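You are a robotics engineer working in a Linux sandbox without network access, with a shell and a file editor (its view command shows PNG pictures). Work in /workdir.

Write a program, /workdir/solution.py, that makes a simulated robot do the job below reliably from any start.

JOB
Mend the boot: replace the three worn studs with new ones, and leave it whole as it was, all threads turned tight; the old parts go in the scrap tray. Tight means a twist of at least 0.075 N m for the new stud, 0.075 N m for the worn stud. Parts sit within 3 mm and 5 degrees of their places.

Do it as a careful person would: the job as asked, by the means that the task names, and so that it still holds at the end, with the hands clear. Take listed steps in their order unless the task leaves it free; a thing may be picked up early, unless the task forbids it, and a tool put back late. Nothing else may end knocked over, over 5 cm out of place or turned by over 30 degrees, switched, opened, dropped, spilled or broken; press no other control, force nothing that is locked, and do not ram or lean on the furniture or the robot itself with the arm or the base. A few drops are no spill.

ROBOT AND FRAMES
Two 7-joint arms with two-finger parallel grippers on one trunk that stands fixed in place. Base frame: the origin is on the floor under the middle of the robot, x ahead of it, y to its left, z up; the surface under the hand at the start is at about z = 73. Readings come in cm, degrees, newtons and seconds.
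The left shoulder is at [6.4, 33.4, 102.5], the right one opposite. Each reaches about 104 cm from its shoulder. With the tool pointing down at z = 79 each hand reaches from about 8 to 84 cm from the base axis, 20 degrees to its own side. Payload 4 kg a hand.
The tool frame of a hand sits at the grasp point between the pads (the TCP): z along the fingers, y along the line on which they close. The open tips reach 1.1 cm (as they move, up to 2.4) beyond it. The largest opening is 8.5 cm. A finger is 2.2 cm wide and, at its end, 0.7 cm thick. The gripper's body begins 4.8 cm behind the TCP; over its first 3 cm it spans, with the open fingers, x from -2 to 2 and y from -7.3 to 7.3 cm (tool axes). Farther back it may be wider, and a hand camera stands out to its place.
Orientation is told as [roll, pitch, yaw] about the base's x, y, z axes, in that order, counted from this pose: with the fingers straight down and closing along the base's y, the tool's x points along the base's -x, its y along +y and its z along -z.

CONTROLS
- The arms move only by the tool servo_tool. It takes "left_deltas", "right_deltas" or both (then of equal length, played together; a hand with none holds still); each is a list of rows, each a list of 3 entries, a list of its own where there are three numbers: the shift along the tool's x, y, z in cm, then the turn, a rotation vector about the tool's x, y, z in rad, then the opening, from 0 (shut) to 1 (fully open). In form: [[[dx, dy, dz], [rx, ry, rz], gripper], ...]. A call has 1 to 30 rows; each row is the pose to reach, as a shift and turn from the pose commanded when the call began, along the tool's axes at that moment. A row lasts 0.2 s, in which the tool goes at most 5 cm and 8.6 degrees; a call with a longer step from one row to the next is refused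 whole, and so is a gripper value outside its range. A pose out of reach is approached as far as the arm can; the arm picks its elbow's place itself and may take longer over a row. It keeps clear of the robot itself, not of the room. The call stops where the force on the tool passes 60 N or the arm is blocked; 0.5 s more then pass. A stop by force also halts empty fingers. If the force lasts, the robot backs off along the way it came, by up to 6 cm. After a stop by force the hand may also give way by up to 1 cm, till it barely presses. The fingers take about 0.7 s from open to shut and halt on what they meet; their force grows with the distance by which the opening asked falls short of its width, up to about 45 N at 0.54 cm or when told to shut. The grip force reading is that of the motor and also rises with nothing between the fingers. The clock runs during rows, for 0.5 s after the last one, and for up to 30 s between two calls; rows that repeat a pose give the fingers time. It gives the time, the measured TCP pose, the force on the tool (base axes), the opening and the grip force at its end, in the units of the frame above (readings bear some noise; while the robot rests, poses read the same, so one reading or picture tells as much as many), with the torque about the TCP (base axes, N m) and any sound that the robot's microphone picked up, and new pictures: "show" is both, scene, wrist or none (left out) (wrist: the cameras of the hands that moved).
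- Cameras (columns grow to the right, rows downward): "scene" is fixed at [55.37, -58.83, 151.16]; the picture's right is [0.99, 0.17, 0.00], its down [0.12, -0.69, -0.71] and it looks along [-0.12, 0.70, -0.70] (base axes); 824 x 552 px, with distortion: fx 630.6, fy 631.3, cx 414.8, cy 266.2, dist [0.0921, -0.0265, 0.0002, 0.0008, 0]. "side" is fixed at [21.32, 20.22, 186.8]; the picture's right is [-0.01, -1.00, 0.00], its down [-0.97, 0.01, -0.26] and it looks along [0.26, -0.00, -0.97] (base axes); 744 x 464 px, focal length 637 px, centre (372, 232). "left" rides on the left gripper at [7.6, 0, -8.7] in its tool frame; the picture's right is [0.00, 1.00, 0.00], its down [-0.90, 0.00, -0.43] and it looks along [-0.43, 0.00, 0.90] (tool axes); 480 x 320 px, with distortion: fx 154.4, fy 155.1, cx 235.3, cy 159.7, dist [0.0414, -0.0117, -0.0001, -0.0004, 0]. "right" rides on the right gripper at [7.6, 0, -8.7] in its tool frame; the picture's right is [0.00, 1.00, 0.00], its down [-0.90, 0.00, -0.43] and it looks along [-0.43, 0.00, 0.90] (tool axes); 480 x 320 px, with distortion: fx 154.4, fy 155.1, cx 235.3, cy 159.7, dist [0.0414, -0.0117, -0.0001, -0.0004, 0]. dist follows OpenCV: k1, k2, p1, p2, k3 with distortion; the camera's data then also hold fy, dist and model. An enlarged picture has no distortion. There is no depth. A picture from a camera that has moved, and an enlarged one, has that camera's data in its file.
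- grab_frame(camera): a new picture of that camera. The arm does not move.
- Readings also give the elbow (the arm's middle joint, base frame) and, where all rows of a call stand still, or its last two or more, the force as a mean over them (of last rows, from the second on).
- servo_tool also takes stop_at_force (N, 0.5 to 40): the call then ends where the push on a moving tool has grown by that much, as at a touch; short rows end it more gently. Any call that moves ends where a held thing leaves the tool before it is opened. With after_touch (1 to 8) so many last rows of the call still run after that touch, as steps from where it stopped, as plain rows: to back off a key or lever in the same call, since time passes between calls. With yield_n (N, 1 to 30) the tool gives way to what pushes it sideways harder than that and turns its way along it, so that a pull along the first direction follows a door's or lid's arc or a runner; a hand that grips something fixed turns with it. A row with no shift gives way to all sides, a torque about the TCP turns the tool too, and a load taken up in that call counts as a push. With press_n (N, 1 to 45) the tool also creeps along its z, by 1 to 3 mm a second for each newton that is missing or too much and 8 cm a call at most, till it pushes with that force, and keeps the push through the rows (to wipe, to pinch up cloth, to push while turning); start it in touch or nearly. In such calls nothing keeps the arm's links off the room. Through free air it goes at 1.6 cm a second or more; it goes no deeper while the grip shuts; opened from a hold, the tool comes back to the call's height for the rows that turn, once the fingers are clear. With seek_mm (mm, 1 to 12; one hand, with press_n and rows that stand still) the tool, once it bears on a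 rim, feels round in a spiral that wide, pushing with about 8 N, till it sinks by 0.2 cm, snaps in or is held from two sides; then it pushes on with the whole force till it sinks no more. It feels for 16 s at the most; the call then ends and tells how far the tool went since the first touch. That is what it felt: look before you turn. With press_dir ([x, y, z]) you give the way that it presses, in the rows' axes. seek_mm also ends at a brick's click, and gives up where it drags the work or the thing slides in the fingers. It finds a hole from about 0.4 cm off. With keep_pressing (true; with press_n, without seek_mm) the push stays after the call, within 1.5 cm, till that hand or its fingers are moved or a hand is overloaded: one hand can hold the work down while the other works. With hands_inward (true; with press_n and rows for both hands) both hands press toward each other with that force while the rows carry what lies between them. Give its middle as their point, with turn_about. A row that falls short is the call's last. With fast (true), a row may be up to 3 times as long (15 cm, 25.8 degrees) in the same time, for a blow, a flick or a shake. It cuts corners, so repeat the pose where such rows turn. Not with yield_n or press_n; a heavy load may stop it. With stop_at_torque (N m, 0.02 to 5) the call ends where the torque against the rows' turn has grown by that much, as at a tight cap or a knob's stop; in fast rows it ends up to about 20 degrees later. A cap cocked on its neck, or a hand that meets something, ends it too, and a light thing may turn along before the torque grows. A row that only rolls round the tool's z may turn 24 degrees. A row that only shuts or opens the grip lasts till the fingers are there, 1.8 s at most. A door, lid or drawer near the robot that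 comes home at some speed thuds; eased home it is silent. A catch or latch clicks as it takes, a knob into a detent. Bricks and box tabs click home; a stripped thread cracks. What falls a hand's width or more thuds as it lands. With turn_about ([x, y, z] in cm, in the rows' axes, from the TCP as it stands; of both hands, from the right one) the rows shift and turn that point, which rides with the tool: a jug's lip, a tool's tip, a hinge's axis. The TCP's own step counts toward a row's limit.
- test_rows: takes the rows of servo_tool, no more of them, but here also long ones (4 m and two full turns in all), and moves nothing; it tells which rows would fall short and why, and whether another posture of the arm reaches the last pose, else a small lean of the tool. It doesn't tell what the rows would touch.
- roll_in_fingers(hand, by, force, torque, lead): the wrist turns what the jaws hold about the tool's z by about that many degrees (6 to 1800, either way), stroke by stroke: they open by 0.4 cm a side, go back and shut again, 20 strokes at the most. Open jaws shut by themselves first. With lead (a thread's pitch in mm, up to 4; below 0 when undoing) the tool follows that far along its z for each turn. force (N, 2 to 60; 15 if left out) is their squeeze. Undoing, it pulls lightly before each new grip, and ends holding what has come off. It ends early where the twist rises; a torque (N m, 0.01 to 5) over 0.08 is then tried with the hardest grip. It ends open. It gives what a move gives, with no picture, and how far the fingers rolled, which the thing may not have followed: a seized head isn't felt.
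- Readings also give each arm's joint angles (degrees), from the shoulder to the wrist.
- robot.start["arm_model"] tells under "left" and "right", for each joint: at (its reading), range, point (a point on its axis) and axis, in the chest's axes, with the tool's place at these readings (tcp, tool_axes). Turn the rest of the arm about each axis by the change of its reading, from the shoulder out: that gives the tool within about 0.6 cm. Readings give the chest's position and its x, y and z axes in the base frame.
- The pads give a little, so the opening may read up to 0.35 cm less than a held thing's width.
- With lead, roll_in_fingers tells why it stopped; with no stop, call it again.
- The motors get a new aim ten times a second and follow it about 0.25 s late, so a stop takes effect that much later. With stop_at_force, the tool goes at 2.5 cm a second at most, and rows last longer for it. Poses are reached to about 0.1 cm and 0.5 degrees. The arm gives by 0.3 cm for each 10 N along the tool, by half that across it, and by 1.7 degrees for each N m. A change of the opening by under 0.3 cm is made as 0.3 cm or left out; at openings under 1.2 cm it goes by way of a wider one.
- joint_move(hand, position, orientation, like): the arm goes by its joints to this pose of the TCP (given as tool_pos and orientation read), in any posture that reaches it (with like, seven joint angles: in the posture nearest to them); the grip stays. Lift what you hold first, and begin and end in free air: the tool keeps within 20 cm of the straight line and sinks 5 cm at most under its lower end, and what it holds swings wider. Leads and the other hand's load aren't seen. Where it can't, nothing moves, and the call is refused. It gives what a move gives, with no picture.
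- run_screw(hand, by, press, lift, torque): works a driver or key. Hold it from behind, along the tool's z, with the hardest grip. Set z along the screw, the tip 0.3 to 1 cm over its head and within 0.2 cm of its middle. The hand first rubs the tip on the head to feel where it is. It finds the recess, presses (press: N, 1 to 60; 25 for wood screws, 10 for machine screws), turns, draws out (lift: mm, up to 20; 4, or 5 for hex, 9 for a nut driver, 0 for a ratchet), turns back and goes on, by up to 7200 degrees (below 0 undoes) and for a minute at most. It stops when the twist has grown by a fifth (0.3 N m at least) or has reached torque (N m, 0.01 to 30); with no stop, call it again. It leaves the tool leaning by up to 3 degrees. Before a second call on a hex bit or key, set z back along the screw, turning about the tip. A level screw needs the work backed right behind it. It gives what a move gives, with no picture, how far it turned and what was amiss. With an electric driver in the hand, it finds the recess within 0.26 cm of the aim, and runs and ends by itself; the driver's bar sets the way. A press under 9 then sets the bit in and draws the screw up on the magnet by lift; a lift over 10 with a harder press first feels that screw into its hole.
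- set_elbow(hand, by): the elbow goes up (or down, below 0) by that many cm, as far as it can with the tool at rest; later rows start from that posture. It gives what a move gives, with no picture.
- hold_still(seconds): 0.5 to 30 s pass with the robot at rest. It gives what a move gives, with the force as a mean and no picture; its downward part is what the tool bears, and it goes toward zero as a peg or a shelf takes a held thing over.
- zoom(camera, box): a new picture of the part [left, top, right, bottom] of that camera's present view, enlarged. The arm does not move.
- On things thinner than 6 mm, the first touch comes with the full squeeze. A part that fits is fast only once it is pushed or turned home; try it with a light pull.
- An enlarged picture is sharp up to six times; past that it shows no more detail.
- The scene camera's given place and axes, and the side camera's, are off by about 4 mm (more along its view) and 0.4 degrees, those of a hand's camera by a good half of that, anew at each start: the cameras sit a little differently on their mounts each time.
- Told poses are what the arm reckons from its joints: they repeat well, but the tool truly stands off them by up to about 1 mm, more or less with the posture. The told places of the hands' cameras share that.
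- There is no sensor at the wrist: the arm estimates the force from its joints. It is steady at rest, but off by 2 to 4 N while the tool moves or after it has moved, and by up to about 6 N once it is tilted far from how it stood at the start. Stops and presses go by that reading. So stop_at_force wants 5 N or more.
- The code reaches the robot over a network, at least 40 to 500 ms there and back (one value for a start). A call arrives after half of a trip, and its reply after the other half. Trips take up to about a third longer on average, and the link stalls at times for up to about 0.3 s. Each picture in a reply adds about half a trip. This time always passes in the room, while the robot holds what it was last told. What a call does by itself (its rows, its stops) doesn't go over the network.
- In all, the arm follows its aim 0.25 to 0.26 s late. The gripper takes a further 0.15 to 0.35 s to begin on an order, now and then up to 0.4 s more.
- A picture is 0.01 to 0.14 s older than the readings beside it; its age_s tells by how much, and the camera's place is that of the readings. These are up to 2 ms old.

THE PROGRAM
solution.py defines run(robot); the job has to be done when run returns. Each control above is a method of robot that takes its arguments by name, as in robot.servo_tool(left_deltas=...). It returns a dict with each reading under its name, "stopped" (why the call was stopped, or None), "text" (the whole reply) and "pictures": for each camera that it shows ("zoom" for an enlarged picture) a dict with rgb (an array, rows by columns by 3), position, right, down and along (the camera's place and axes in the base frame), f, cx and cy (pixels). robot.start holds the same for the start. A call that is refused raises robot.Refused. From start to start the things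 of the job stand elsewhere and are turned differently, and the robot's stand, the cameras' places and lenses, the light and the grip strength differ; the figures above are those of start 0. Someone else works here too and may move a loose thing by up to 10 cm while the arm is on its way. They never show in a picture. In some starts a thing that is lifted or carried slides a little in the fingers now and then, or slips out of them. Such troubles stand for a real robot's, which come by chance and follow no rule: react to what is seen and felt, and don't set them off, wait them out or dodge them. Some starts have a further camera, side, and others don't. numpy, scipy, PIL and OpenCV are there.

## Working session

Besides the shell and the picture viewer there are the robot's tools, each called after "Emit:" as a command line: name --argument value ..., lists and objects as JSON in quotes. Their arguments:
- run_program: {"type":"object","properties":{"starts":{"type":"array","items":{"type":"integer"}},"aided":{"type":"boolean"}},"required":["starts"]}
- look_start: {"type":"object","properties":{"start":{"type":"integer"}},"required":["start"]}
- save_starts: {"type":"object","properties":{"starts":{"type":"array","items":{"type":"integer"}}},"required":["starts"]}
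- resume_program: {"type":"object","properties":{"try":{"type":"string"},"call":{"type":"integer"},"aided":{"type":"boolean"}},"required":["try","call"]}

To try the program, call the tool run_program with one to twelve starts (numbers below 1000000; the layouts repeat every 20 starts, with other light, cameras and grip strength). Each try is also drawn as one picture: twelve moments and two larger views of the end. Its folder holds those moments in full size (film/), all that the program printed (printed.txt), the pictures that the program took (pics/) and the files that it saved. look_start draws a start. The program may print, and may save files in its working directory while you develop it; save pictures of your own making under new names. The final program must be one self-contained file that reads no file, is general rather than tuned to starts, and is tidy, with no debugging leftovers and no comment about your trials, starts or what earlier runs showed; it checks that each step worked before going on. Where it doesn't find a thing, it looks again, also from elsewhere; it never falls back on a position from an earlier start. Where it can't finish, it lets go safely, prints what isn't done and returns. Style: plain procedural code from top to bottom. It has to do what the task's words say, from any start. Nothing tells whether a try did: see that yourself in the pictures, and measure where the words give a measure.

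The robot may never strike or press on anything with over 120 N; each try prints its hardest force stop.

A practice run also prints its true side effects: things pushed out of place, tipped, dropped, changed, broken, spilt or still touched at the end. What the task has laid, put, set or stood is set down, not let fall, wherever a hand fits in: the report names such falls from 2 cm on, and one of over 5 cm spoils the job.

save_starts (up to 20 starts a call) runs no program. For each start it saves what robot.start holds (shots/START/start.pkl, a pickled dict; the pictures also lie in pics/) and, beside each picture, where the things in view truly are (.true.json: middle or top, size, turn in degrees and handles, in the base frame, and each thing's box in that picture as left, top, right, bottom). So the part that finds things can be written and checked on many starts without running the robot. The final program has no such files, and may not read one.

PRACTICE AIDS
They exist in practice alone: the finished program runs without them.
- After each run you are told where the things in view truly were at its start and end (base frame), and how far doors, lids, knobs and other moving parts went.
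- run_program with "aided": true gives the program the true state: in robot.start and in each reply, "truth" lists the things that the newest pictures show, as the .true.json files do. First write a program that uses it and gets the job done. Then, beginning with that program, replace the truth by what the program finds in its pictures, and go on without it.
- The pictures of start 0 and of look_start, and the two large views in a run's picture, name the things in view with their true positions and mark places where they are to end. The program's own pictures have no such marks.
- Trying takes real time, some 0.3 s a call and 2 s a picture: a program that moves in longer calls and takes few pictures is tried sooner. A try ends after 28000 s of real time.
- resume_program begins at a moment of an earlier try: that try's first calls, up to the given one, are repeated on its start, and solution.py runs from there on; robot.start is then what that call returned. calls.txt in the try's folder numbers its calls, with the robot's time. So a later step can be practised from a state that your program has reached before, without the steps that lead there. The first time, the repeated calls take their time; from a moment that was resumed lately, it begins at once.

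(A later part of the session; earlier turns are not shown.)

```bash
cd /workdir && cat dev/build.sh && cat dev/head.py && cat dev/dbg.py
```

```text
#!/bin/bash
cd /workdir
if [ "$1" = dev ]; then cat dev/head.py dev/vis.py dev/arm.py dev/job.py dev/dbg.py $2 > solution.py
else cat dev/head.py dev/vis.py dev/arm.py dev/job.py | grep -v '#DEV' > solution.py; fi
python3 -c "import solution"
"""Replace the three worn studs of a football boot with the spare ones. Lengths in cm, angles in degrees."""
import itertools

import cv2
import numpy as np
from scipy.spatial.transform import Rotation

# Rough heights, from the table and the sizes of the things on it; the exact ones are felt.
TABLE = 73.0
BOARD = TABLE + 1.1
TRAY_FLOOR = TABLE + 1.5
RACK = TABLE + 3.0
SOLE = TABLE + 13.5

# The studs. A stud's place is the middle of the top of its flange.
WORN_STUDS = 3
HEX_WIDTH = 1.4
HEX_HEIGHT = 0.7
TOP = {'worn': 1.05, 'new': 1.6}
NAME = {'worn': 'worn stud', 'new': 'new stud', 'socket': 'socket'}
SHANK = 0.55
PITCH = 0.08
STROKE = 300

# The hands. Heights are those of the TCP.
SIDE = {'left': 1, 'right': -1}
FULL_GAP = 8.5
CLEAR_GAP = 2.6
FINGERTIP = 2.4
GRIP = FINGERTIP + 0.12
CRUISE = SOLE + 6.7
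EASY_POSTURE = [0, 25, 0, 80, 0, 80, 0]
UP = np.array([0.0, 0.0, 1.0])
STILL = (0.0, 0.0, 0.0)

state = {}


class Setback(Exception):
    """A step did not work out."""




def log(*a):
    open('log.txt', 'a').write(' '.join(str(x) for x in a) + '\n')


def brief(h, tag=''):
    import sys
    f = sys._getframe(1); names = []
    while f and len(names) < 3:
        if f.f_code.co_name not in ('play', 'persist', 'run'): names.append(f.f_code.co_name)
        f = f.f_back
        if f and f.f_code.co_name == 'run': break
    r = state['reply']
    log(' ', r['time_s'], h[0], '<'.join(names[:2]), r[h+'_tool_pos'], r[h+'_orientation'], 'F', r[h+'_force'], 'M', r[h+'_moment'][2], 'gap', r[h+'_finger_gap'], r[h+'_grip_force'], 'J', [int(v) for v in r[h+'_joint angles']], ('STOP ' + r['stopped'][-0:][:75]) if r['stopped'] else '',
        [l[:150] for l in r['text'].split('\n') if not l.startswith(('left_', 'right_', 'left j', 'right j', 'chest', 'time_s', 'stopped', 'head pan'))] or '')


def tell(robot, h, tag):
    r = robot.grab_frame(camera=h)
    if 'truth' in r:
        log('TRUTH', tag, [(t['name'][:4], t['centre'], t['yaw'], t['tilt']) for t in r['truth'] if t['name'].endswith('stud') and apart(t['centre'], position(h)) < 3 or t['name'] in ('football boot',)])


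def lost(robot):
    r = robot.grab_frame(camera='scene')
    log('LOST', [(t['name'][:4], t['centre'], t['yaw'], t['tilt']) for t in r.get('truth', []) if t['name'].endswith('stud')])
```

```bash
cd /workdir && cat dev/vis.py
```

```text
# ---------------------------------------------------------------- pictures

def project(camera, points):
    offset = np.asarray(points, float) - camera['position']
    depth = np.maximum(offset @ camera['along'], 1e-3)
    x, y = offset @ camera['right'] / depth, offset @ camera['down'] / depth
    return np.stack([camera['cx'] + camera['f'] * x, camera['cy'] + camera['f'] * y], -1)


def ray(camera, pixel):
    way = (camera['along'] + camera['right'] * (pixel[0] - camera['cx']) / camera['f']
           + camera['down'] * (pixel[1] - camera['cy']) / camera['f'])
    return way / np.linalg.norm(way)


def on_level(camera, pixel, height):
    way = ray(camera, pixel)
    return camera['position'] + way * (height - camera['position'][2]) / way[2]


def plan_view(picture, height, middle, half, cell):
    """The picture as a map of a level plane: its colours, the place of each cell, and which cells are in view."""
    steps = np.arange(-half, half, cell)
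    x, y = np.meshgrid(middle[0] + steps, middle[1] + steps)
    places = np.dstack([x, y, np.full_like(x, height)])
    pixels = project(picture, places).astype(np.float32)
    smooth = cv2.GaussianBlur(picture['rgb'].astype(np.float32), (0, 0), 0.7)
    colours = cv2.remap(smooth, pixels, None, cv2.INTER_LINEAR, borderMode=cv2.BORDER_REPLICATE)
    in_view = ((pixels >= 0) & (pixels < picture['rgb'].shape[1::-1])).all(2)
    return colours, places, in_view


def warmth(colours):
    """High on wood, rust and brass; near zero on steel and on the sole."""
    return np.log((colours[..., 0] + 4) / (colours[..., 2] + 4))


def is_red(colours):
    red, green, blue = np.moveaxis(colours + 4, -1, 0)
    return (red > 1.45 * green) & (np.log(red / green) > 2.5 * np.log(green / blue) + 0.1)


def largest_patch(mask, thinnest):
    mask = cv2.morphologyEx(mask.astype(np.uint8), cv2.MORPH_OPEN, np.ones((thinnest, thinnest), np.uint8))
    count, labels, stats, _ = cv2.connectedComponentsWithStats(mask)
    return labels == (1 + stats[1:, cv2.CC_STAT_AREA].argmax() if count > 1 else -1)


def hull_of(mask):
    filled = np.zeros(mask.shape, np.uint8)
    if mask.any():
        cv2.fillConvexPoly(filled, cv2.convexHull(cv2.findNonZero(mask.astype(np.uint8))), 1)
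    return filled > 0


def read_layout(picture):
    """Outline of the wooden board and middles of the boot and the tray, as far as the picture shows them."""
    cell = 0.25
    colours, places, in_view = plan_view(picture, BOARD, picture['position'], 70, cell)
    red, green, blue = np.moveaxis(colours + 4, -1, 0)
    tray = largest_patch(in_view & is_red(colours), 9)
    wood = largest_patch(in_view & ~is_red(colours) & (red > 0.97 * green) & (green > 1.12 * blue)
                         & (red < 2 * green) & (red > 70), 9)
    if wood.sum() * cell ** 2 < 600:
        return {}
    board = hull_of(wood)
    found = {'board': cv2.convexHull(places[board][:, :2].astype(np.float32))}
    boot = largest_patch(board & ~tray & (red < 0.62 * np.median(red[wood]))
                         & (warmth(colours) < np.median(warmth(colours)[wood]) - 0.3), 13)
    if boot.sum() * cell ** 2 > 180:
        found['boot'] = on_level(picture, project(picture, places[boot].mean(0)), SOLE - 2)
    if 60 < tray.sum() * cell ** 2 < 260:
        found['tray'] = on_level(picture, project(picture, places[tray].mean(0)), TRAY_FLOOR + 1.5)
    return found


def circle_of(level, radius, count=16):
    """For each cell, the values on a circle about it."""
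    return np.array([np.roll(level, (round(radius * np.sin(angle)), round(radius * np.cos(angle))), (0, 1))
                     for angle in np.linspace(0, 2 * np.pi, count, endpoint=False)])


def around(level, radius, share):
    """For each cell, the value that this share of a circle about it stays under."""
    return np.sort(circle_of(level, radius), 0)[int(16 * share)]


def read_spots(picture, kind, height, middle):
    """Places on a level where something stands out as a worn stud, a new one, a socket or any small thing would.

    Gives (place, contrast) pairs, the clearest first.
    """
    cell = 0.1
    colours, places, in_view = plan_view(picture, height, middle, 22, cell)
    if kind == 'any':
        level = np.log(colours + 20)
        oddness = np.linalg.norm(circle_of(level, 2.2 / cell, 32) - level, axis=3).min(0)
        contrast = 3 * cv2.GaussianBlur(np.minimum(oddness, 0.3), (0, 0), 0.45 / cell)
    else:
        level = cv2.GaussianBlur(warmth(colours), (0, 0), 0.1 / cell)
        if kind == 'worn':
            contrast = around(level, 0.6 / cell, 0.2) - around(level, 1.35 / cell, 0.65)
        elif kind == 'socket':
            contrast = around(level, 0.35 / cell, 0.3) - around(level, 0.8 / cell, 0.65)
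        else:
            contrast = around(level, 1.35 / cell, 0.15) - cv2.GaussianBlur(level, (0, 0), 0.33 / cell)
        contrast[cv2.dilate(is_red(colours).astype(np.uint8), np.ones((5, 5))) > 0] = 0
    contrast = cv2.GaussianBlur(contrast * in_view, (0, 0), 1.0)
    spots = []
    while len(spots) < 16 and contrast.max() > 0.08:
        row, column = np.unravel_index(contrast.argmax(), contrast.shape)
        spots.append((places[row, column], contrast[row, column]))
        cv2.circle(contrast, (int(column), int(row)), int(1.6 / cell), 0, -1)
    return spots


def edge_field(rgb):
    """Direction of the edges as (cos 2a, sin 2a), faded out where they are faint."""
    level = np.log(cv2.GaussianBlur(rgb.astype(np.float32), (0, 0), 1.0) + 25)
    gy, gx = np.gradient(level, axis=(0, 1))
    xx, yy, xy = (gx * gx).mean(2), (gy * gy).mean(2), (gx * gy).mean(2)
    size = np.sqrt(xx + yy)
    return np.dstack([xx - yy, 2 * xy]) / ((size + 1e-6) * (size + 0.008))[..., None]


def ring(radius, height, corners=24):
    angles = (np.arange(corners) + 0.5) * 2 * np.pi / corners
    return np.stack([radius * np.cos(angles), radius * np.sin(angles), np.full(corners, height)], 1)


def solids(kind):
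    """The convex parts of a stud or socket from the lowest up, each as a stack of rings."""
    if kind == 'socket':
        return [[ring(radius, 0)] for radius in (0.96, 0.45, 0.275)]
    head = {'worn': [(0.64, 0.72), (0.64, 0.82)], 'new': [(0.61, 0.72), (0.59, 1.03), (0.5, 1.33), (0.25, 1.52), (0, 1.59)]}
    return [[ring(0.19, -0.62), ring(0.19, -0.2)], [ring(0.89, -0.2), ring(0.89, 0)],
            [ring(0.82, 0, 6), ring(0.82, 0.72, 6)], [ring(*size) for size in head[kind]]]


def pose_of(heading, tilt, twist):
    """A stud's axes: its head tilted towards `heading`, and turned by `twist` about its own axis."""
    return Rotation.from_euler('ZYZ', [heading, tilt, twist], degrees=True).as_matrix()


def drawing(picture, kind, place, angles, half):
    """The edges that the picture would show of a stud or socket, in the form of an edge field."""
    pose = pose_of(*angles)
    eye = (picture['position'] - place) @ pose
    origin = project(picture, place) - half
    pattern = np.zeros((2 * half + 1, 2 * half + 1, 2), np.float32)
    for solid in solids(kind)[::1 if eye[2] > 0 else -1]:
        rings = (project(picture, place + np.array(solid) @ pose.T) - origin).astype(np.float32)
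        faces = [cv2.convexHull(rings.reshape(-1, 2))[:, 0], rings[-1 if eye[2] > 0 else 0]]
        if len(solid[0]) == 6:
            faces += [rings[[0, 0, 1, 1], [i - 1, i, i, i - 1]] for i in range(6)
                      if (solid[0][i - 1] + solid[0][i]) @ eye > 0]
        for face in faces:
            cv2.fillConvexPoly(pattern, np.round(face).astype(np.int32), (0, 0))
            for a, b in zip(face, np.roll(face, 1, 0)):
                normal = 2 * np.arctan2(b[0] - a[0], a[1] - b[1])
                cv2.line(pattern, np.round(a).astype(int), np.round(b).astype(int), (float(np.cos(normal)), float(np.sin(normal))))
    return pattern


def match(picture, kind, place, poses, within=2.2):
    """Fit a stud or socket near `place`: (quality from 0 to 1, pixel of its origin, its heading, tilt and twist)."""
    field = edge_field(picture['rgb'])
    scale = picture['f'] / np.linalg.norm(picture['position'] - place)
    half = int(2.0 * scale)

    def ranked(edges, middle, slack, trials):
        corner = np.round(project(picture, middle)).astype(int) - half - slack
        size = 2 * (half + slack) + 1
        window = cv2.warpAffine(edges, np.float32([[1, 0, -corner[0]], [0, 1, -corner[1]]]), (size, size))
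        fits = []
        for angles in trials:
            pattern = drawing(picture, kind, middle, angles, half)
            length = np.count_nonzero(pattern.any(2))
            _, total, _, peak = cv2.minMaxLoc(cv2.matchTemplate(window, pattern, cv2.TM_CCORR))
            fits.append((total / length ** 0.6, total / length, corner + half + np.array(peak), np.array(angles, float)))
        return sorted(fits, key=lambda fit: -fit[0])

    rough, fine = ranked(cv2.GaussianBlur(field, (0, 0), 0.03 * scale), place, int(within * scale), poses), []
    for tilt in {angles[1] for angles in poses}:
        for _, _, pixel, angles in [fit for fit in rough if fit[3][1] == tilt][:2]:
            turns = range(-8, 9, 2) if tilt % 180 else [0]
            nearby = [angles + (turn, 0, twist) for turn in turns for twist in (-4, -2, 0, 2, 4)]
            fine += ranked(field, on_level(picture, pixel, place[2]), int(0.3 * scale), nearby)
    return max(fine, key=lambda fit: fit[0])[1:]


def crossing(pictures, pixels):
    """The point nearest to the rays through these pixels."""
    across = [np.eye(3) - np.outer(way, way) for way in map(ray, pictures, pixels)]
    return np.linalg.solve(sum(across), sum(a @ picture['position'] for a, picture in zip(across, pictures)))
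```

```bash
cd /workdir && cat dev/arm.py
```

```text
# ---------------------------------------------------------------- arms

def reading(hand, name):
    return state['reply'][hand + '_' + name]


def position(hand):
    return np.array(reading(hand, 'tool_pos'), float)


def tool_axes(orientation):
    return Rotation.from_euler('xyz', orientation, degrees=True).as_matrix() @ np.diag([-1.0, 1.0, -1.0])


def wrap(angle, period=360):
    return (angle + period / 2) % period - period / 2


def bearing(way):
    return np.degrees(np.arctan2(way[1], way[0]))


def apart(a, b):
    return np.hypot(a[0] - b[0], a[1] - b[1])


def at_height(place, height):
    return np.array([place[0], place[1], height], float)


def roll(hand):
    """How far the last joint stands from the middle of its range, about the tool's z."""
    arm = state['arms'][hand]
    return reading(hand, 'joint angles')[6] * np.sign(np.dot(arm['axis'][6], arm['tool_axes'][2]))


def reach_left(hand, target):
    """How much reach is to spare with the tool pointing down at `target`, and how much room to the other arm."""
    arm = state['arms'][hand]
    base, shoulder, elbow, wrist = (np.array(arm['point'][joint]) for joint in (0, 1, 3, 5))
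    length = np.linalg.norm(elbow - shoulder) + np.linalg.norm(wrist - elbow)
    shoulder = state['reply']['chest position'] + at_height(base, shoulder[2])
    stretch = np.linalg.norm(target + np.linalg.norm(arm['tcp'] - wrist) * UP - shoulder)
    return min(length - stretch, 24 + SIDE[hand] * target[1])


def holding(hand):
    return state['gap', hand] < HEX_WIDTH and reading(hand, 'finger_gap') > 0.4


def play(robot, hand, rows, **limits):
    """Run rows of (shift, turn, gap between the fingers); tells whether the call was stopped."""
    state['gap', hand] = rows[-1][2]
    rows = [[[float(v) for v in shift], [float(v) for v in turn], gap / FULL_GAP] for shift, turn, gap in rows]
    state['reply'] = robot.servo_tool(**{hand + '_deltas': rows}, **limits)
    brief(hand, limits)  #DEV
    return bool(state['reply']['stopped'])


def set_gap(robot, hand, gap):
    play(robot, hand, [(STILL, STILL, gap)])


def travel(robot, hand, target, gap=None, step=4.0, **limits):
    """Go straight to `target` and stand upright; tells whether something stopped the hand."""
    orientation = reading(hand, 'orientation')
    axes = tool_axes(orientation)
    shift = axes.T @ (target - position(hand))
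    turn = Rotation.from_matrix(axes.T @ tool_axes([0, 0, orientation[2]])).as_rotvec()
    count = int(np.clip(np.ceil(max(np.linalg.norm(shift) / step, np.linalg.norm(turn) / 0.12)), 1, 29))
    gap = state['gap', hand] if gap is None else gap
    parts = np.minimum(np.arange(1, count + 2) / count, 1)
    return play(robot, hand, [(shift * part, turn * part, gap) for part in parts], **limits)


def centre_on(robot, hand, place):
    for _ in range(3):
        if apart(position(hand), place) < 0.045:
            return
        travel(robot, hand, at_height(place, position(hand)[2]))


def feel_down(robot, hand, place, lowest):
    """Sink slowly until the hand touches; gives the height of the touch, or None."""
    touched = travel(robot, hand, at_height(place, lowest), step=0.2, stop_at_force=5)
    return position(hand)[2] if touched else None


def turning_rows(degrees, advance, gap):
    count = max(1, int(np.ceil(abs(degrees) / 23.5)))
    parts = np.minimum(np.arange(1, count + 2) / count, 1)
    return [((0, 0, advance * part), (0, 0, np.radians(degrees) * part), gap) for part in parts]


def spin(robot, hand, degrees):
    if abs(degrees) > 1:
        play(robot, hand, turning_rows(degrees, 0, state['gap', hand]))


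def face(robot, hand, yaw, period=360, near=0):
    """Spin to this yaw, or to that one of its repeats which leaves the last joint nearest to `near`."""
    spin(robot, hand, near - roll(hand) + wrap(reading(hand, 'orientation')[2] - yaw + roll(hand) - near, period))


def rise(robot, hand):
    if position(hand)[2] < CRUISE - 0.5:
        travel(robot, hand, at_height(position(hand), CRUISE))


def unwind(robot, hand):
    """High above the board, bring the arm back to a posture far from the ends of its joints."""
    target = np.array([45, 28 * SIDE[hand], TABLE + 36])
    travel(robot, hand, at_height(position(hand), target[2]))
    travel(robot, hand, target)
    state['reply'] = robot.joint_move(hand=hand, position=target.tolist(), orientation=[0, 0, 180], like=EASY_POSTURE)
    brief(hand, 'unwind')  #DEV


def cross_to(robot, hand, target):
    """Go to `target` above everything on the board."""
    rise(robot, hand)
    for again in (False, True):
        if again or np.abs(reading(hand, 'joint angles')[:5:2]).max() > 130:
            unwind(robot, hand)
        if apart(position(hand), target) > 8 and abs(roll(hand)) > 100:
            spin(robot, hand, np.sign(roll(hand)) * 90 - roll(hand))
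        if not travel(robot, hand, at_height(target, max(target[2], CRUISE))) and apart(position(hand), target) < 1.5:
            return
    raise Setback('the %s hand did not get where it was sent' % hand)


def park(robot, hand):
    cross_to(robot, hand, np.array([30, 39 * SIDE[hand], TABLE + 35]))
    state['out'].discard(hand)


def fly(robot, hand, target):
    for other in state['out'] - {hand}:
        park(robot, other)
    state['out'].add(hand)
    cross_to(robot, hand, target)


# ---------------------------------------------------------------- looking

def enlarge(robot, hand, place, width):
    """An enlarged picture from the hand's camera, `width` of its pixels wide, about `place`."""
    axes, camera = tool_axes(reading(hand, 'orientation')), dict(state['camera', hand])
    camera.update({name: axes @ camera[name] for name in ('position', 'right', 'down', 'along')})
    camera['position'] += position(hand)
    whole = np.array(camera['rgb'].shape[1::-1])
    size = np.round(whole * min(1, width / whole[0]))
    corner = np.clip(np.round(project(camera, place) - size / 2), 0, whole - size)
    return robot.zoom(camera=hand, box=[int(v) for v in (*corner, *(corner + size))])['pictures']['zoom']


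def look_down(robot, place, height, width):
    """A picture from as nearly straight above `place` as a hand gets; a hand with a stud keeps the work."""
    target = at_height(place, height) - [state['camera', 'left']['position'][0], 0, 0]
    hand = max(SIDE, key=lambda h: reach_left(h, target) + 100 * holding(h) + 22 * (state['out'] == {h})
               * (reach_left(h, target) > 0))
    while reach_left(hand, target) < 2:
        target += 0.03 * (np.array([25, 25 * SIDE[hand], height]) - target)
    fly(robot, hand, target)
    face(robot, hand, 180)
    return enlarge(robot, hand, place, width)


def survey(robot):
    """Find the board, the boot and the tray."""
    start = state.get('boot', np.array([52.0, 5.0, SOLE]))
    for shift in ([0, 0], [0, 15], [0, -20], [-10, 0], [0, 30], [8, 0]):
        place = at_height(start[:2] + shift, BOARD)
        layout = read_layout(look_down(robot, place, TABLE + 39, np.inf))
        if 'boot' in layout and apart(layout['boot'], place) > 5:
            layout = read_layout(look_down(robot, layout['boot'], TABLE + 39, np.inf))
        log('layout', {k: v.round(1).tolist() for k, v in layout.items() if k != 'board'})  #DEV
        if len(layout) == 3:
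            state.update(layout)
            return
    raise Setback('the board with the boot and the tray is not to be seen')


def on_board(place, margin=0.0):
    return cv2.pointPolygonTest(state['board'], (float(place[0]), float(place[1])), True) > margin


def find_on_boot(robot, kind, expected):
    """Places of the worn studs or the empty sockets; looks from further places while some are missing."""
    best = []
    for shift in ([0, 0, 0], [0, 6, 0], [0, -6, 0], [-5, 0, 0]):
        picture = look_down(robot, state['boot'] + shift, TABLE + 26, 300)
        height = SOLE + (0.5 if kind == 'worn' else 0)
        spots = read_spots(picture, kind, height, state['boot'])
        log('spots', kind, [(p[:2].round(1).tolist(), round(float(c), 2)) for p, c in spots[:6]])  #DEV
        places = [at_height(place, SOLE) for place, contrast in spots
                  if contrast > 0.33 and apart(place, state['boot']) < 13]
        best = max(best, places[:max(expected, 1)], key=len)
        if len(best) >= expected:
            break
    return best


def find_spares(robot, expected):
    """Places of the new studs that stand in the rack."""
    middle, size, turn = cv2.minAreaRect(state['board'])
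    angle = np.radians(turn + (0 if size[0] > size[1] else 90))
    along = 0.3 * max(size) * np.array([np.cos(angle), np.sin(angle)])
    if apart(middle + along, state['tray']) < apart(middle - along, state['tray']):
        along = -along
    best = []
    for part in (1, 0.7, 1.3, 0, -1):
        place = at_height(middle + part * along, RACK)
        spots = read_spots(look_down(robot, place, TABLE + 26, 260), 'new', RACK + 0.5, place)
        log('spots spare', [(p[:2].round(1).tolist(), round(float(c), 2)) for p, c in spots[:6]])  #DEV
        places = [at_height(place, RACK) for place, contrast in spots if contrast > 0.22 and on_board(place, 1)]
        best = max(best, places[:expected], key=len)
        if len(best) >= expected:
            break
    return best


def locate(robot, hand, kind, guess):
    """Measure a stud or socket from two opposite sides, so that the camera's own errors cancel.

    Gives its place and the bearing of its flats.
    """
    hover = max(guess[2] + CRUISE - SOLE, RACK + 9)
    fly(robot, hand, at_height(guess, CRUISE))
    if hover < CRUISE - 1:
        face(robot, hand, bearing(state['boot'] - guess))
        travel(robot, hand, at_height(guess, hover))
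    for _ in range(2):
        first = enlarge(robot, hand, guess, 80)
        quality, pixel, flats = match(first, kind, guess)
        guess = on_level(first, pixel, guess[2])
        if quality < 0.52:
            log('quality', kind, quality)  #DEV
            raise Setback('no %s where it was seen' % NAME[kind])
        if apart(guess, position(hand)) < 1.0:
            break
        travel(robot, hand, at_height(guess, hover))
    spin(robot, hand, -180 if roll(hand) > 0 else 180)
    second = enlarge(robot, hand, guess, 80)
    quality_2, pixel_2, flats_2 = match(second, kind, guess)
    place = crossing([first, second], [pixel, pixel_2])
    log('located', kind, place.round(2), round(quality, 2), round(quality_2, 2), flats, flats_2)  #DEV
    if quality_2 < 0.52 or abs(place[2] - guess[2]) > 1.6 or np.linalg.norm(project(second, place) - pixel_2) > 25:
        raise Setback('the two views of a %s disagree' % NAME[kind])
    return place, flats + wrap(flats_2 - flats, 60) / 2
```

```bash
cd /workdir && cat dev/job.py
```

```text
# ---------------------------------------------------------------- handling a stud

def take_hold(robot, hand, kind, guess, near_roll=None):
    """Grip a standing stud by its flats, just above the flange; gives its place.

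    The last joint ends near `near_roll`; without that, the hand's camera ends on the side away from the boot.
    """
    fly(robot, hand, at_height(guess, CRUISE))
    set_gap(robot, hand, 0)
    place, flats = locate(robot, hand, kind, guess)
    if near_roll is None:
        away = bearing(state['boot'] - place)
        face(robot, hand, away + wrap(flats + 90 - away, 60))
    else:
        face(robot, hand, flats + 90, 60, near_roll)
    touch = place[2] + TOP[kind] + FINGERTIP
    travel(robot, hand, at_height(place, min(touch + 1.3, position(hand)[2])))
    touch = feel_down(robot, hand, place, touch - 1.3)
    if touch is None:
        raise Setback('the top of the %s was not felt' % NAME[kind])
    place[2] = touch - TOP[kind] - FINGERTIP
    play(robot, hand, [((0, 0, -0.5), STILL, 0), ((0, 0, -0.5), STILL, 0), ((0, 0, -0.5), STILL, CLEAR_GAP)])
    travel(robot, hand, place + GRIP * UP, step=0.4, stop_at_force=8)
    centre_on(robot, hand, place)
    if abs(position(hand)[2] - place[2] - GRIP) > 0.06:
        travel(robot, hand, place + GRIP * UP)
    set_gap(robot, hand, 0)
    tell(robot, hand, 'held')  #DEV
    if not HEX_WIDTH - 0.1 < reading(hand, 'finger_gap') < HEX_WIDTH + 0.2:
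        set_gap(robot, hand, CLEAR_GAP)
        raise Setback('the fingers missed the flats of the %s' % NAME[kind])
    return place


def unscrew(robot, hand):
    """Turn the gripped stud out, stroke by stroke under a light pull, until it follows the hand."""
    lead, pull = PITCH * STROKE / 360, 0.3
    for _ in range(12):
        before = position(hand)[2]
        play(robot, hand, [(STILL, STILL, 0)] + turning_rows(-STROKE, -lead - pull, 0))
        if not holding(hand):
            raise Setback('the fingers slid off the stud')
        if position(hand)[2] > before + lead + pull / 3:
            if not travel(robot, hand, position(hand) + 1.2 * UP, step=0.2, stop_at_force=7):
                tell(robot, hand, 'out')  #DEV
                return
            travel(robot, hand, at_height(position(hand), before + lead + pull))
        ease = ((0, 0, pull), STILL, 0)
        back = [((0, 0, pull), turn, CLEAR_GAP) for _, turn, _ in turning_rows(STROKE, 0, CLEAR_GAP)]
        play(robot, hand, [ease, ease, ((0, 0, pull), STILL, CLEAR_GAP)] + back)
    raise Setback('the stud does not come out')


def start_thread(robot, hand, guess):
    """Set the held stud on a socket and turn it until a pull shows that the thread has caught; then let go."""
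    if not holding(hand): return lost(robot)  #DEV
    place, _ = locate(robot, hand, 'socket', guess)
    push, pull = 0.25, 0.35
    for attempt in range(4):
        spin(robot, hand, -165 - roll(hand))
        if not holding(hand):
            raise Setback('the stud has slipped out of the fingers')
        seat = place[2] + SHANK + GRIP
        travel(robot, hand, at_height(place, seat + 1.3))
        centre_on(robot, hand, place)
        tell(robot, hand, 'over socket')  #DEV
        if feel_down(robot, hand, place, seat - 1.3) is None:
            raise Setback('the socket was not felt')
        tell(robot, hand, 'on socket')  #DEV
        if attempt:
            play(robot, hand, [(STILL, STILL, 0)] * 3, press_n=8, seek_mm=4)
        else:
            play(robot, hand, [((0, 0, push), STILL, 0)] * 2)
        play(robot, hand, turning_rows(330, PITCH, 0))
        seated = position(hand)[2]
        play(robot, hand, [((0, 0, -push - pull), STILL, 0)] * 3)
        tell(robot, hand, 'pulled')  #DEV
        if position(hand)[2] < seated + pull / 3:
            play(robot, hand, [((0, 0, pull), STILL, 0)] * 2 + [((0, 0, pull), STILL, CLEAR_GAP)])
            return at_height(position(hand), SOLE + SHANK - 0.1)
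        travel(robot, hand, at_height(position(hand), seat + 1.3))
    raise Setback('the thread does not catch')


def screw_home(robot, hand):
    """Run the gripped stud down by long strokes, and tighten it by short ones that feel the twist rise."""
    for _ in range(4):
        resists = play(robot, hand, turning_rows(STROKE, PITCH * STROKE / 360, 0), stop_at_torque=0.3)
        resists = resists or reading(hand, 'finger_gap') > HEX_WIDTH + 0.12
        tell(robot, hand, 'stroke')  #DEV
        set_gap(robot, hand, CLEAR_GAP)
        face(robot, hand, reading(hand, 'orientation')[2], 60, -STROKE / 2)
        if resists:
            break
        set_gap(robot, hand, 0)
    for _ in range(5):
        state['reply'] = robot.roll_in_fingers(hand=hand, by=900, force=25, torque=0.2, lead=10 * PITCH)
        brief(hand, 'roll')  #DEV
        tell(robot, hand, 'rolled')  #DEV
        log([k for k in state['reply'] if not k.startswith(('left', 'right'))])  #DEV
        if 'twist' in (state['reply']['stopped'] or '') and state['reply'].get('fingers rolled', 0) < 20:
            set_gap(robot, hand, CLEAR_GAP)
            return
    raise Setback('the stud does not get tight')


def lay_in_tray(robot, hand):
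    """Set the held stud down on the clearest part of the tray's floor."""
    if not holding(hand): return lost(robot)  #DEV
    fly(robot, hand, at_height(state['tray'], CRUISE))
    face(robot, hand, bearing(state['boot'] - state['tray']))
    cell = 0.1
    picture = enlarge(robot, hand, state['tray'], 200)
    colours, places, in_view = plan_view(picture, TRAY_FLOOR + 1, state['tray'], 15, cell)
    floor = largest_patch(in_view & is_red(colours), 3)
    tray = hull_of(floor)
    log('tray', tray.sum() * cell ** 2, places[tray].mean(0) if tray.any() else None)  #DEV
    if not 100 < tray.sum() * cell ** 2 < 180:
        raise Setback('the tray is not where it was seen')
    to_wall, to_things = (cell * cv2.distanceTransform(mask.astype(np.uint8), cv2.DIST_L2, 5) for mask in (tray, floor))
    room = np.minimum(to_wall - 1.5, to_things)
    spot = places[np.unravel_index(room.argmax(), room.shape)]
    rest = TRAY_FLOOR + SHANK + GRIP
    travel(robot, hand, at_height(spot, CRUISE))
    travel(robot, hand, at_height(spot, rest + 4))
    if not holding(hand):
        raise Setback('the stud has slipped out of the fingers')
    touch = feel_down(robot, hand, spot, rest - 1)
    if touch is not None and touch > rest + 1.5:
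        raise Setback('something is in the way in the tray')
    set_gap(robot, hand, CLEAR_GAP)
    rise(robot, hand)
    tell(robot, hand, 'laid')  #DEV


# ---------------------------------------------------------------- the job

def ease(hand, *places):
    return min(reach_left(hand, at_height(place, CRUISE)) for place in places)


def take_out_worn(robot, remaining):
    worn = find_on_boot(robot, 'worn', remaining)
    if not worn:
        raise Setback('no worn stud is to be seen')
    place = min(worn, key=lambda p: apart(p, state['tray']))
    hand = max(SIDE, key=lambda h: ease(h, place, state['tray']))
    take_hold(robot, hand, 'worn', place, STROKE / 2)
    unscrew(robot, hand)
    return hand


def plan_fit(sockets, spares):
    """The spare and the (hand, socket) legs for the socket that is hardest to reach.

    Where no hand reaches both the rack and that socket, the stud changes hands in another socket.
    """
    def worth(plan):
        spare, legs = plan
        stops = [spare] + [socket for _, socket in legs]
        return min(ease(hand, stops[i], stops[i + 1]) for i, (hand, _) in enumerate(legs)), ease(legs[0][0], spare)

    direct = [max(((spare, [(hand, socket)]) for spare in spares for hand in SIDE), key=worth) for socket in sockets]
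    hardest = min(direct, key=worth)
    if worth(hardest)[0] > 1.5:
        return hardest
    goal = hardest[1][0][1]
    relays = [(spare, [(giver, via), (taker, goal)]) for spare in spares for via in sockets if via is not goal
              for giver, taker in itertools.permutations(SIDE)]
    return max(relays + [hardest], key=worth)


def pick_spare(robot, remaining):
    sockets, spares = find_on_boot(robot, 'socket', remaining), find_spares(robot, remaining)
    if not sockets or not spares:
        raise Setback('no empty socket is to be seen' if spares else 'no spare stud is to be seen')
    spare, legs = plan_fit(sockets, spares)
    log('plan', spare, legs)  #DEV
    hand = legs[0][0]
    take_hold(robot, hand, 'new', spare)
    if travel(robot, hand, position(hand) + 1.2 * UP, step=0.3, stop_at_force=10) or not holding(hand):
        set_gap(robot, hand, CLEAR_GAP)
        raise Setback('the spare stud did not come out of the rack')
    return legs


def take_over(robot, hand, place):
    take_hold(robot, hand, 'new', place, STROKE / 2)
    unscrew(robot, hand)


def tighten(robot, hand, place):
    take_hold(robot, hand, 'new', place, -STROKE / 2)
    screw_home(robot, hand)


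def persist(step, robot, *arguments):
    """Do a step; after a setback look over the board afresh and try again."""
    for tries_left in range(3, -1, -1):
        try:
            return step(robot, *arguments)
        except Setback as setback:
            print('Setback: %s.' % setback)
            log('SETBACK', setback)  #DEV
            if not tries_left:
                raise
        survey(robot)


def run(robot):
    state.update(reply=robot.start, arms=robot.start['arm_model'], out=set(SIDE))
    for hand in SIDE:
        axes, camera = tool_axes(reading(hand, 'orientation')), dict(robot.start['pictures'][hand])
        camera['position'] = camera['position'] - position(hand)
        camera.update({name: axes.T @ camera[name] for name in ('position', 'right', 'down', 'along')})
        state['camera', hand], state['gap', hand] = camera, FULL_GAP
    try:
        survey(robot)
        for remaining in range(WORN_STUDS, 0, -1):
            hand = persist(take_out_worn, robot, remaining)
            persist(lay_in_tray, robot, hand)
        for remaining in range(WORN_STUDS, 0, -1):
            place = None
            for hand, socket in persist(pick_spare, robot, remaining):
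                if place is not None:
                    persist(take_over, robot, hand, place)
                place = persist(start_thread, robot, hand, socket)
                if place is None: break  #DEV
            if place is None: continue  #DEV
            persist(tighten, robot, hand, place)
        print('Done.')
    except Setback as setback:
        print('Not done: %s.' % setback)
    for hand in list(state['out']):
        park(robot, hand)
```

```bash
cd /workdir && ls runs | tr '\n' ' '; echo; d=$(ls -d runs/*_start3 | grep -v 011 | tail -1); echo $d; grep -n -i "STOP" $d/log.txt | cut -c1-330 | tail -12; grep -n "LOST" -B3 $d/log.txt | cut -c1-330
```

```text
002_start0 003_start0 004_start0 005_start0 005_start9 006_start0 007_start0 008_start1 008_start10 008_start11 008_start2 008_start3 008_start4 008_start5 008_start6 008_start7 008_start8 009_start11 009_start26 009_start3 009_start8 010_start12 010_start13 010_start14 010_start15 010_start16 010_start17 010_start18 010_start19 010_start21 010_start22 010_start24 010_start28 011_start0 011_start1 011_start15 011_start17 011_start19 011_start3 011_start6 011_start9 
runs/009_start3
32:  88.8 l travel<unscrew [49.9, 14.48, 89.53] [-0.2, 0.4, -29.0] F [-2.3, -2.6, 0.2] M -0.14 gap 1.4 40.7 roll -128.9 STOP stopped in row 4 (left hand): the force on the tool changed by as much as w 
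36:  103.8 l travel<unscrew [49.8, 14.5, 89.62] [0.4, 0.1, -29.0] F [-1.2, -1.5, -0.6] M -0.16 gap 1.44 41.2 roll -126.4 STOP stopped in row 4 (left hand): the force on the tool changed by as much as w 
40:  118.4 l travel<unscrew [49.84, 14.61, 89.7] [-0.3, 0.0, -29.1] F [0.3, -0.3, -0.1] M -0.09 gap 1.4 40.6 roll -127.0 STOP stopped in row 4 (left hand): the force on the tool changed by as much as w 
53:  149.5 l travel<feel_down [51.12, 28.53, 77.86] [-0.1, 0.0, -88.6] F [0.0, -0.1, 2.0] M -0.16 gap 1.4 40.9 roll -71.9 STOP stopped in row 21 (left hand): the force on the tool changed by as much as  
67:  174.2 l travel<feel_down [54.53, 2.27, 89.98] [0.1, -0.1, -29.7] F [-0.5, -0.1, 2.7] M -0.21 gap 0.0 30.9 roll 140.3 STOP stopped in row 6 (left hand): the force on the tool changed by as much as w 
75:  190.1 l travel<unscrew [54.64, 2.2, 89.3] [0.1, 0.2, -89.7] F [1.1, 1.6, -2.6] M -0.1 gap 1.4 40.8 roll -87.6 STOP stopped in row 4 (left hand): the force on the tool changed by as much as w 
79:  205.4 l travel<unscrew [54.63, 2.21, 89.43] [0.1, 0.0, -89.5] F [1.1, 2.1, -3.0] M -0.2 gap 1.4 40.9 roll -90.4 STOP stopped in row 4 (left hand): the force on the tool changed by as much as w 
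83:  221.0 l travel<unscrew [54.66, 2.25, 89.52] [-0.2, 0.1, -89.4] F [2.9, 0.2, -2.8] M -0.05 gap 1.44 40.8 roll -90.7 STOP stopped in row 5 (left hand): the force on the tool changed by as much as w 
87:  236.5 l travel<unscrew [54.62, 2.21, 89.68] [-0.1, 0.0, -89.5] F [1.2, 0.4, -0.7] M -0.06 gap 1.44 40.9 roll -90.7 STOP stopped in row 5 (left hand): the force on the tool changed by as much as w 
91:  252.0 l travel<unscrew [54.64, 2.18, 89.81] [0.0, 0.1, -89.9] F [0.6, 1.2, -1.8] M -0.14 gap 1.4 40.8 roll -90.5 STOP stopped in row 5 (left hand): the force on the tool changed by as much as w 
95:  267.3 l travel<unscrew [54.62, 2.25, 89.96] [0.0, 0.1, -89.8] F [1.9, 1.3, -1.4] M -0.17 gap 1.4 40.7 roll -90.8 STOP stopped in row 4 (left hand): the force on the tool changed by as much as w 
105:  291.2 l travel<lay_in_tray [52.1, 32.82, 93.11] [-0.1, -0.2, -88.6] F [0.0, -0.1, -0.4] M -0.21 gap 0.0 32.5 roll -55.9 STOP stopped in row 2 (left hand): the held thing left the tool; the commanded p ['heard: thud']
```

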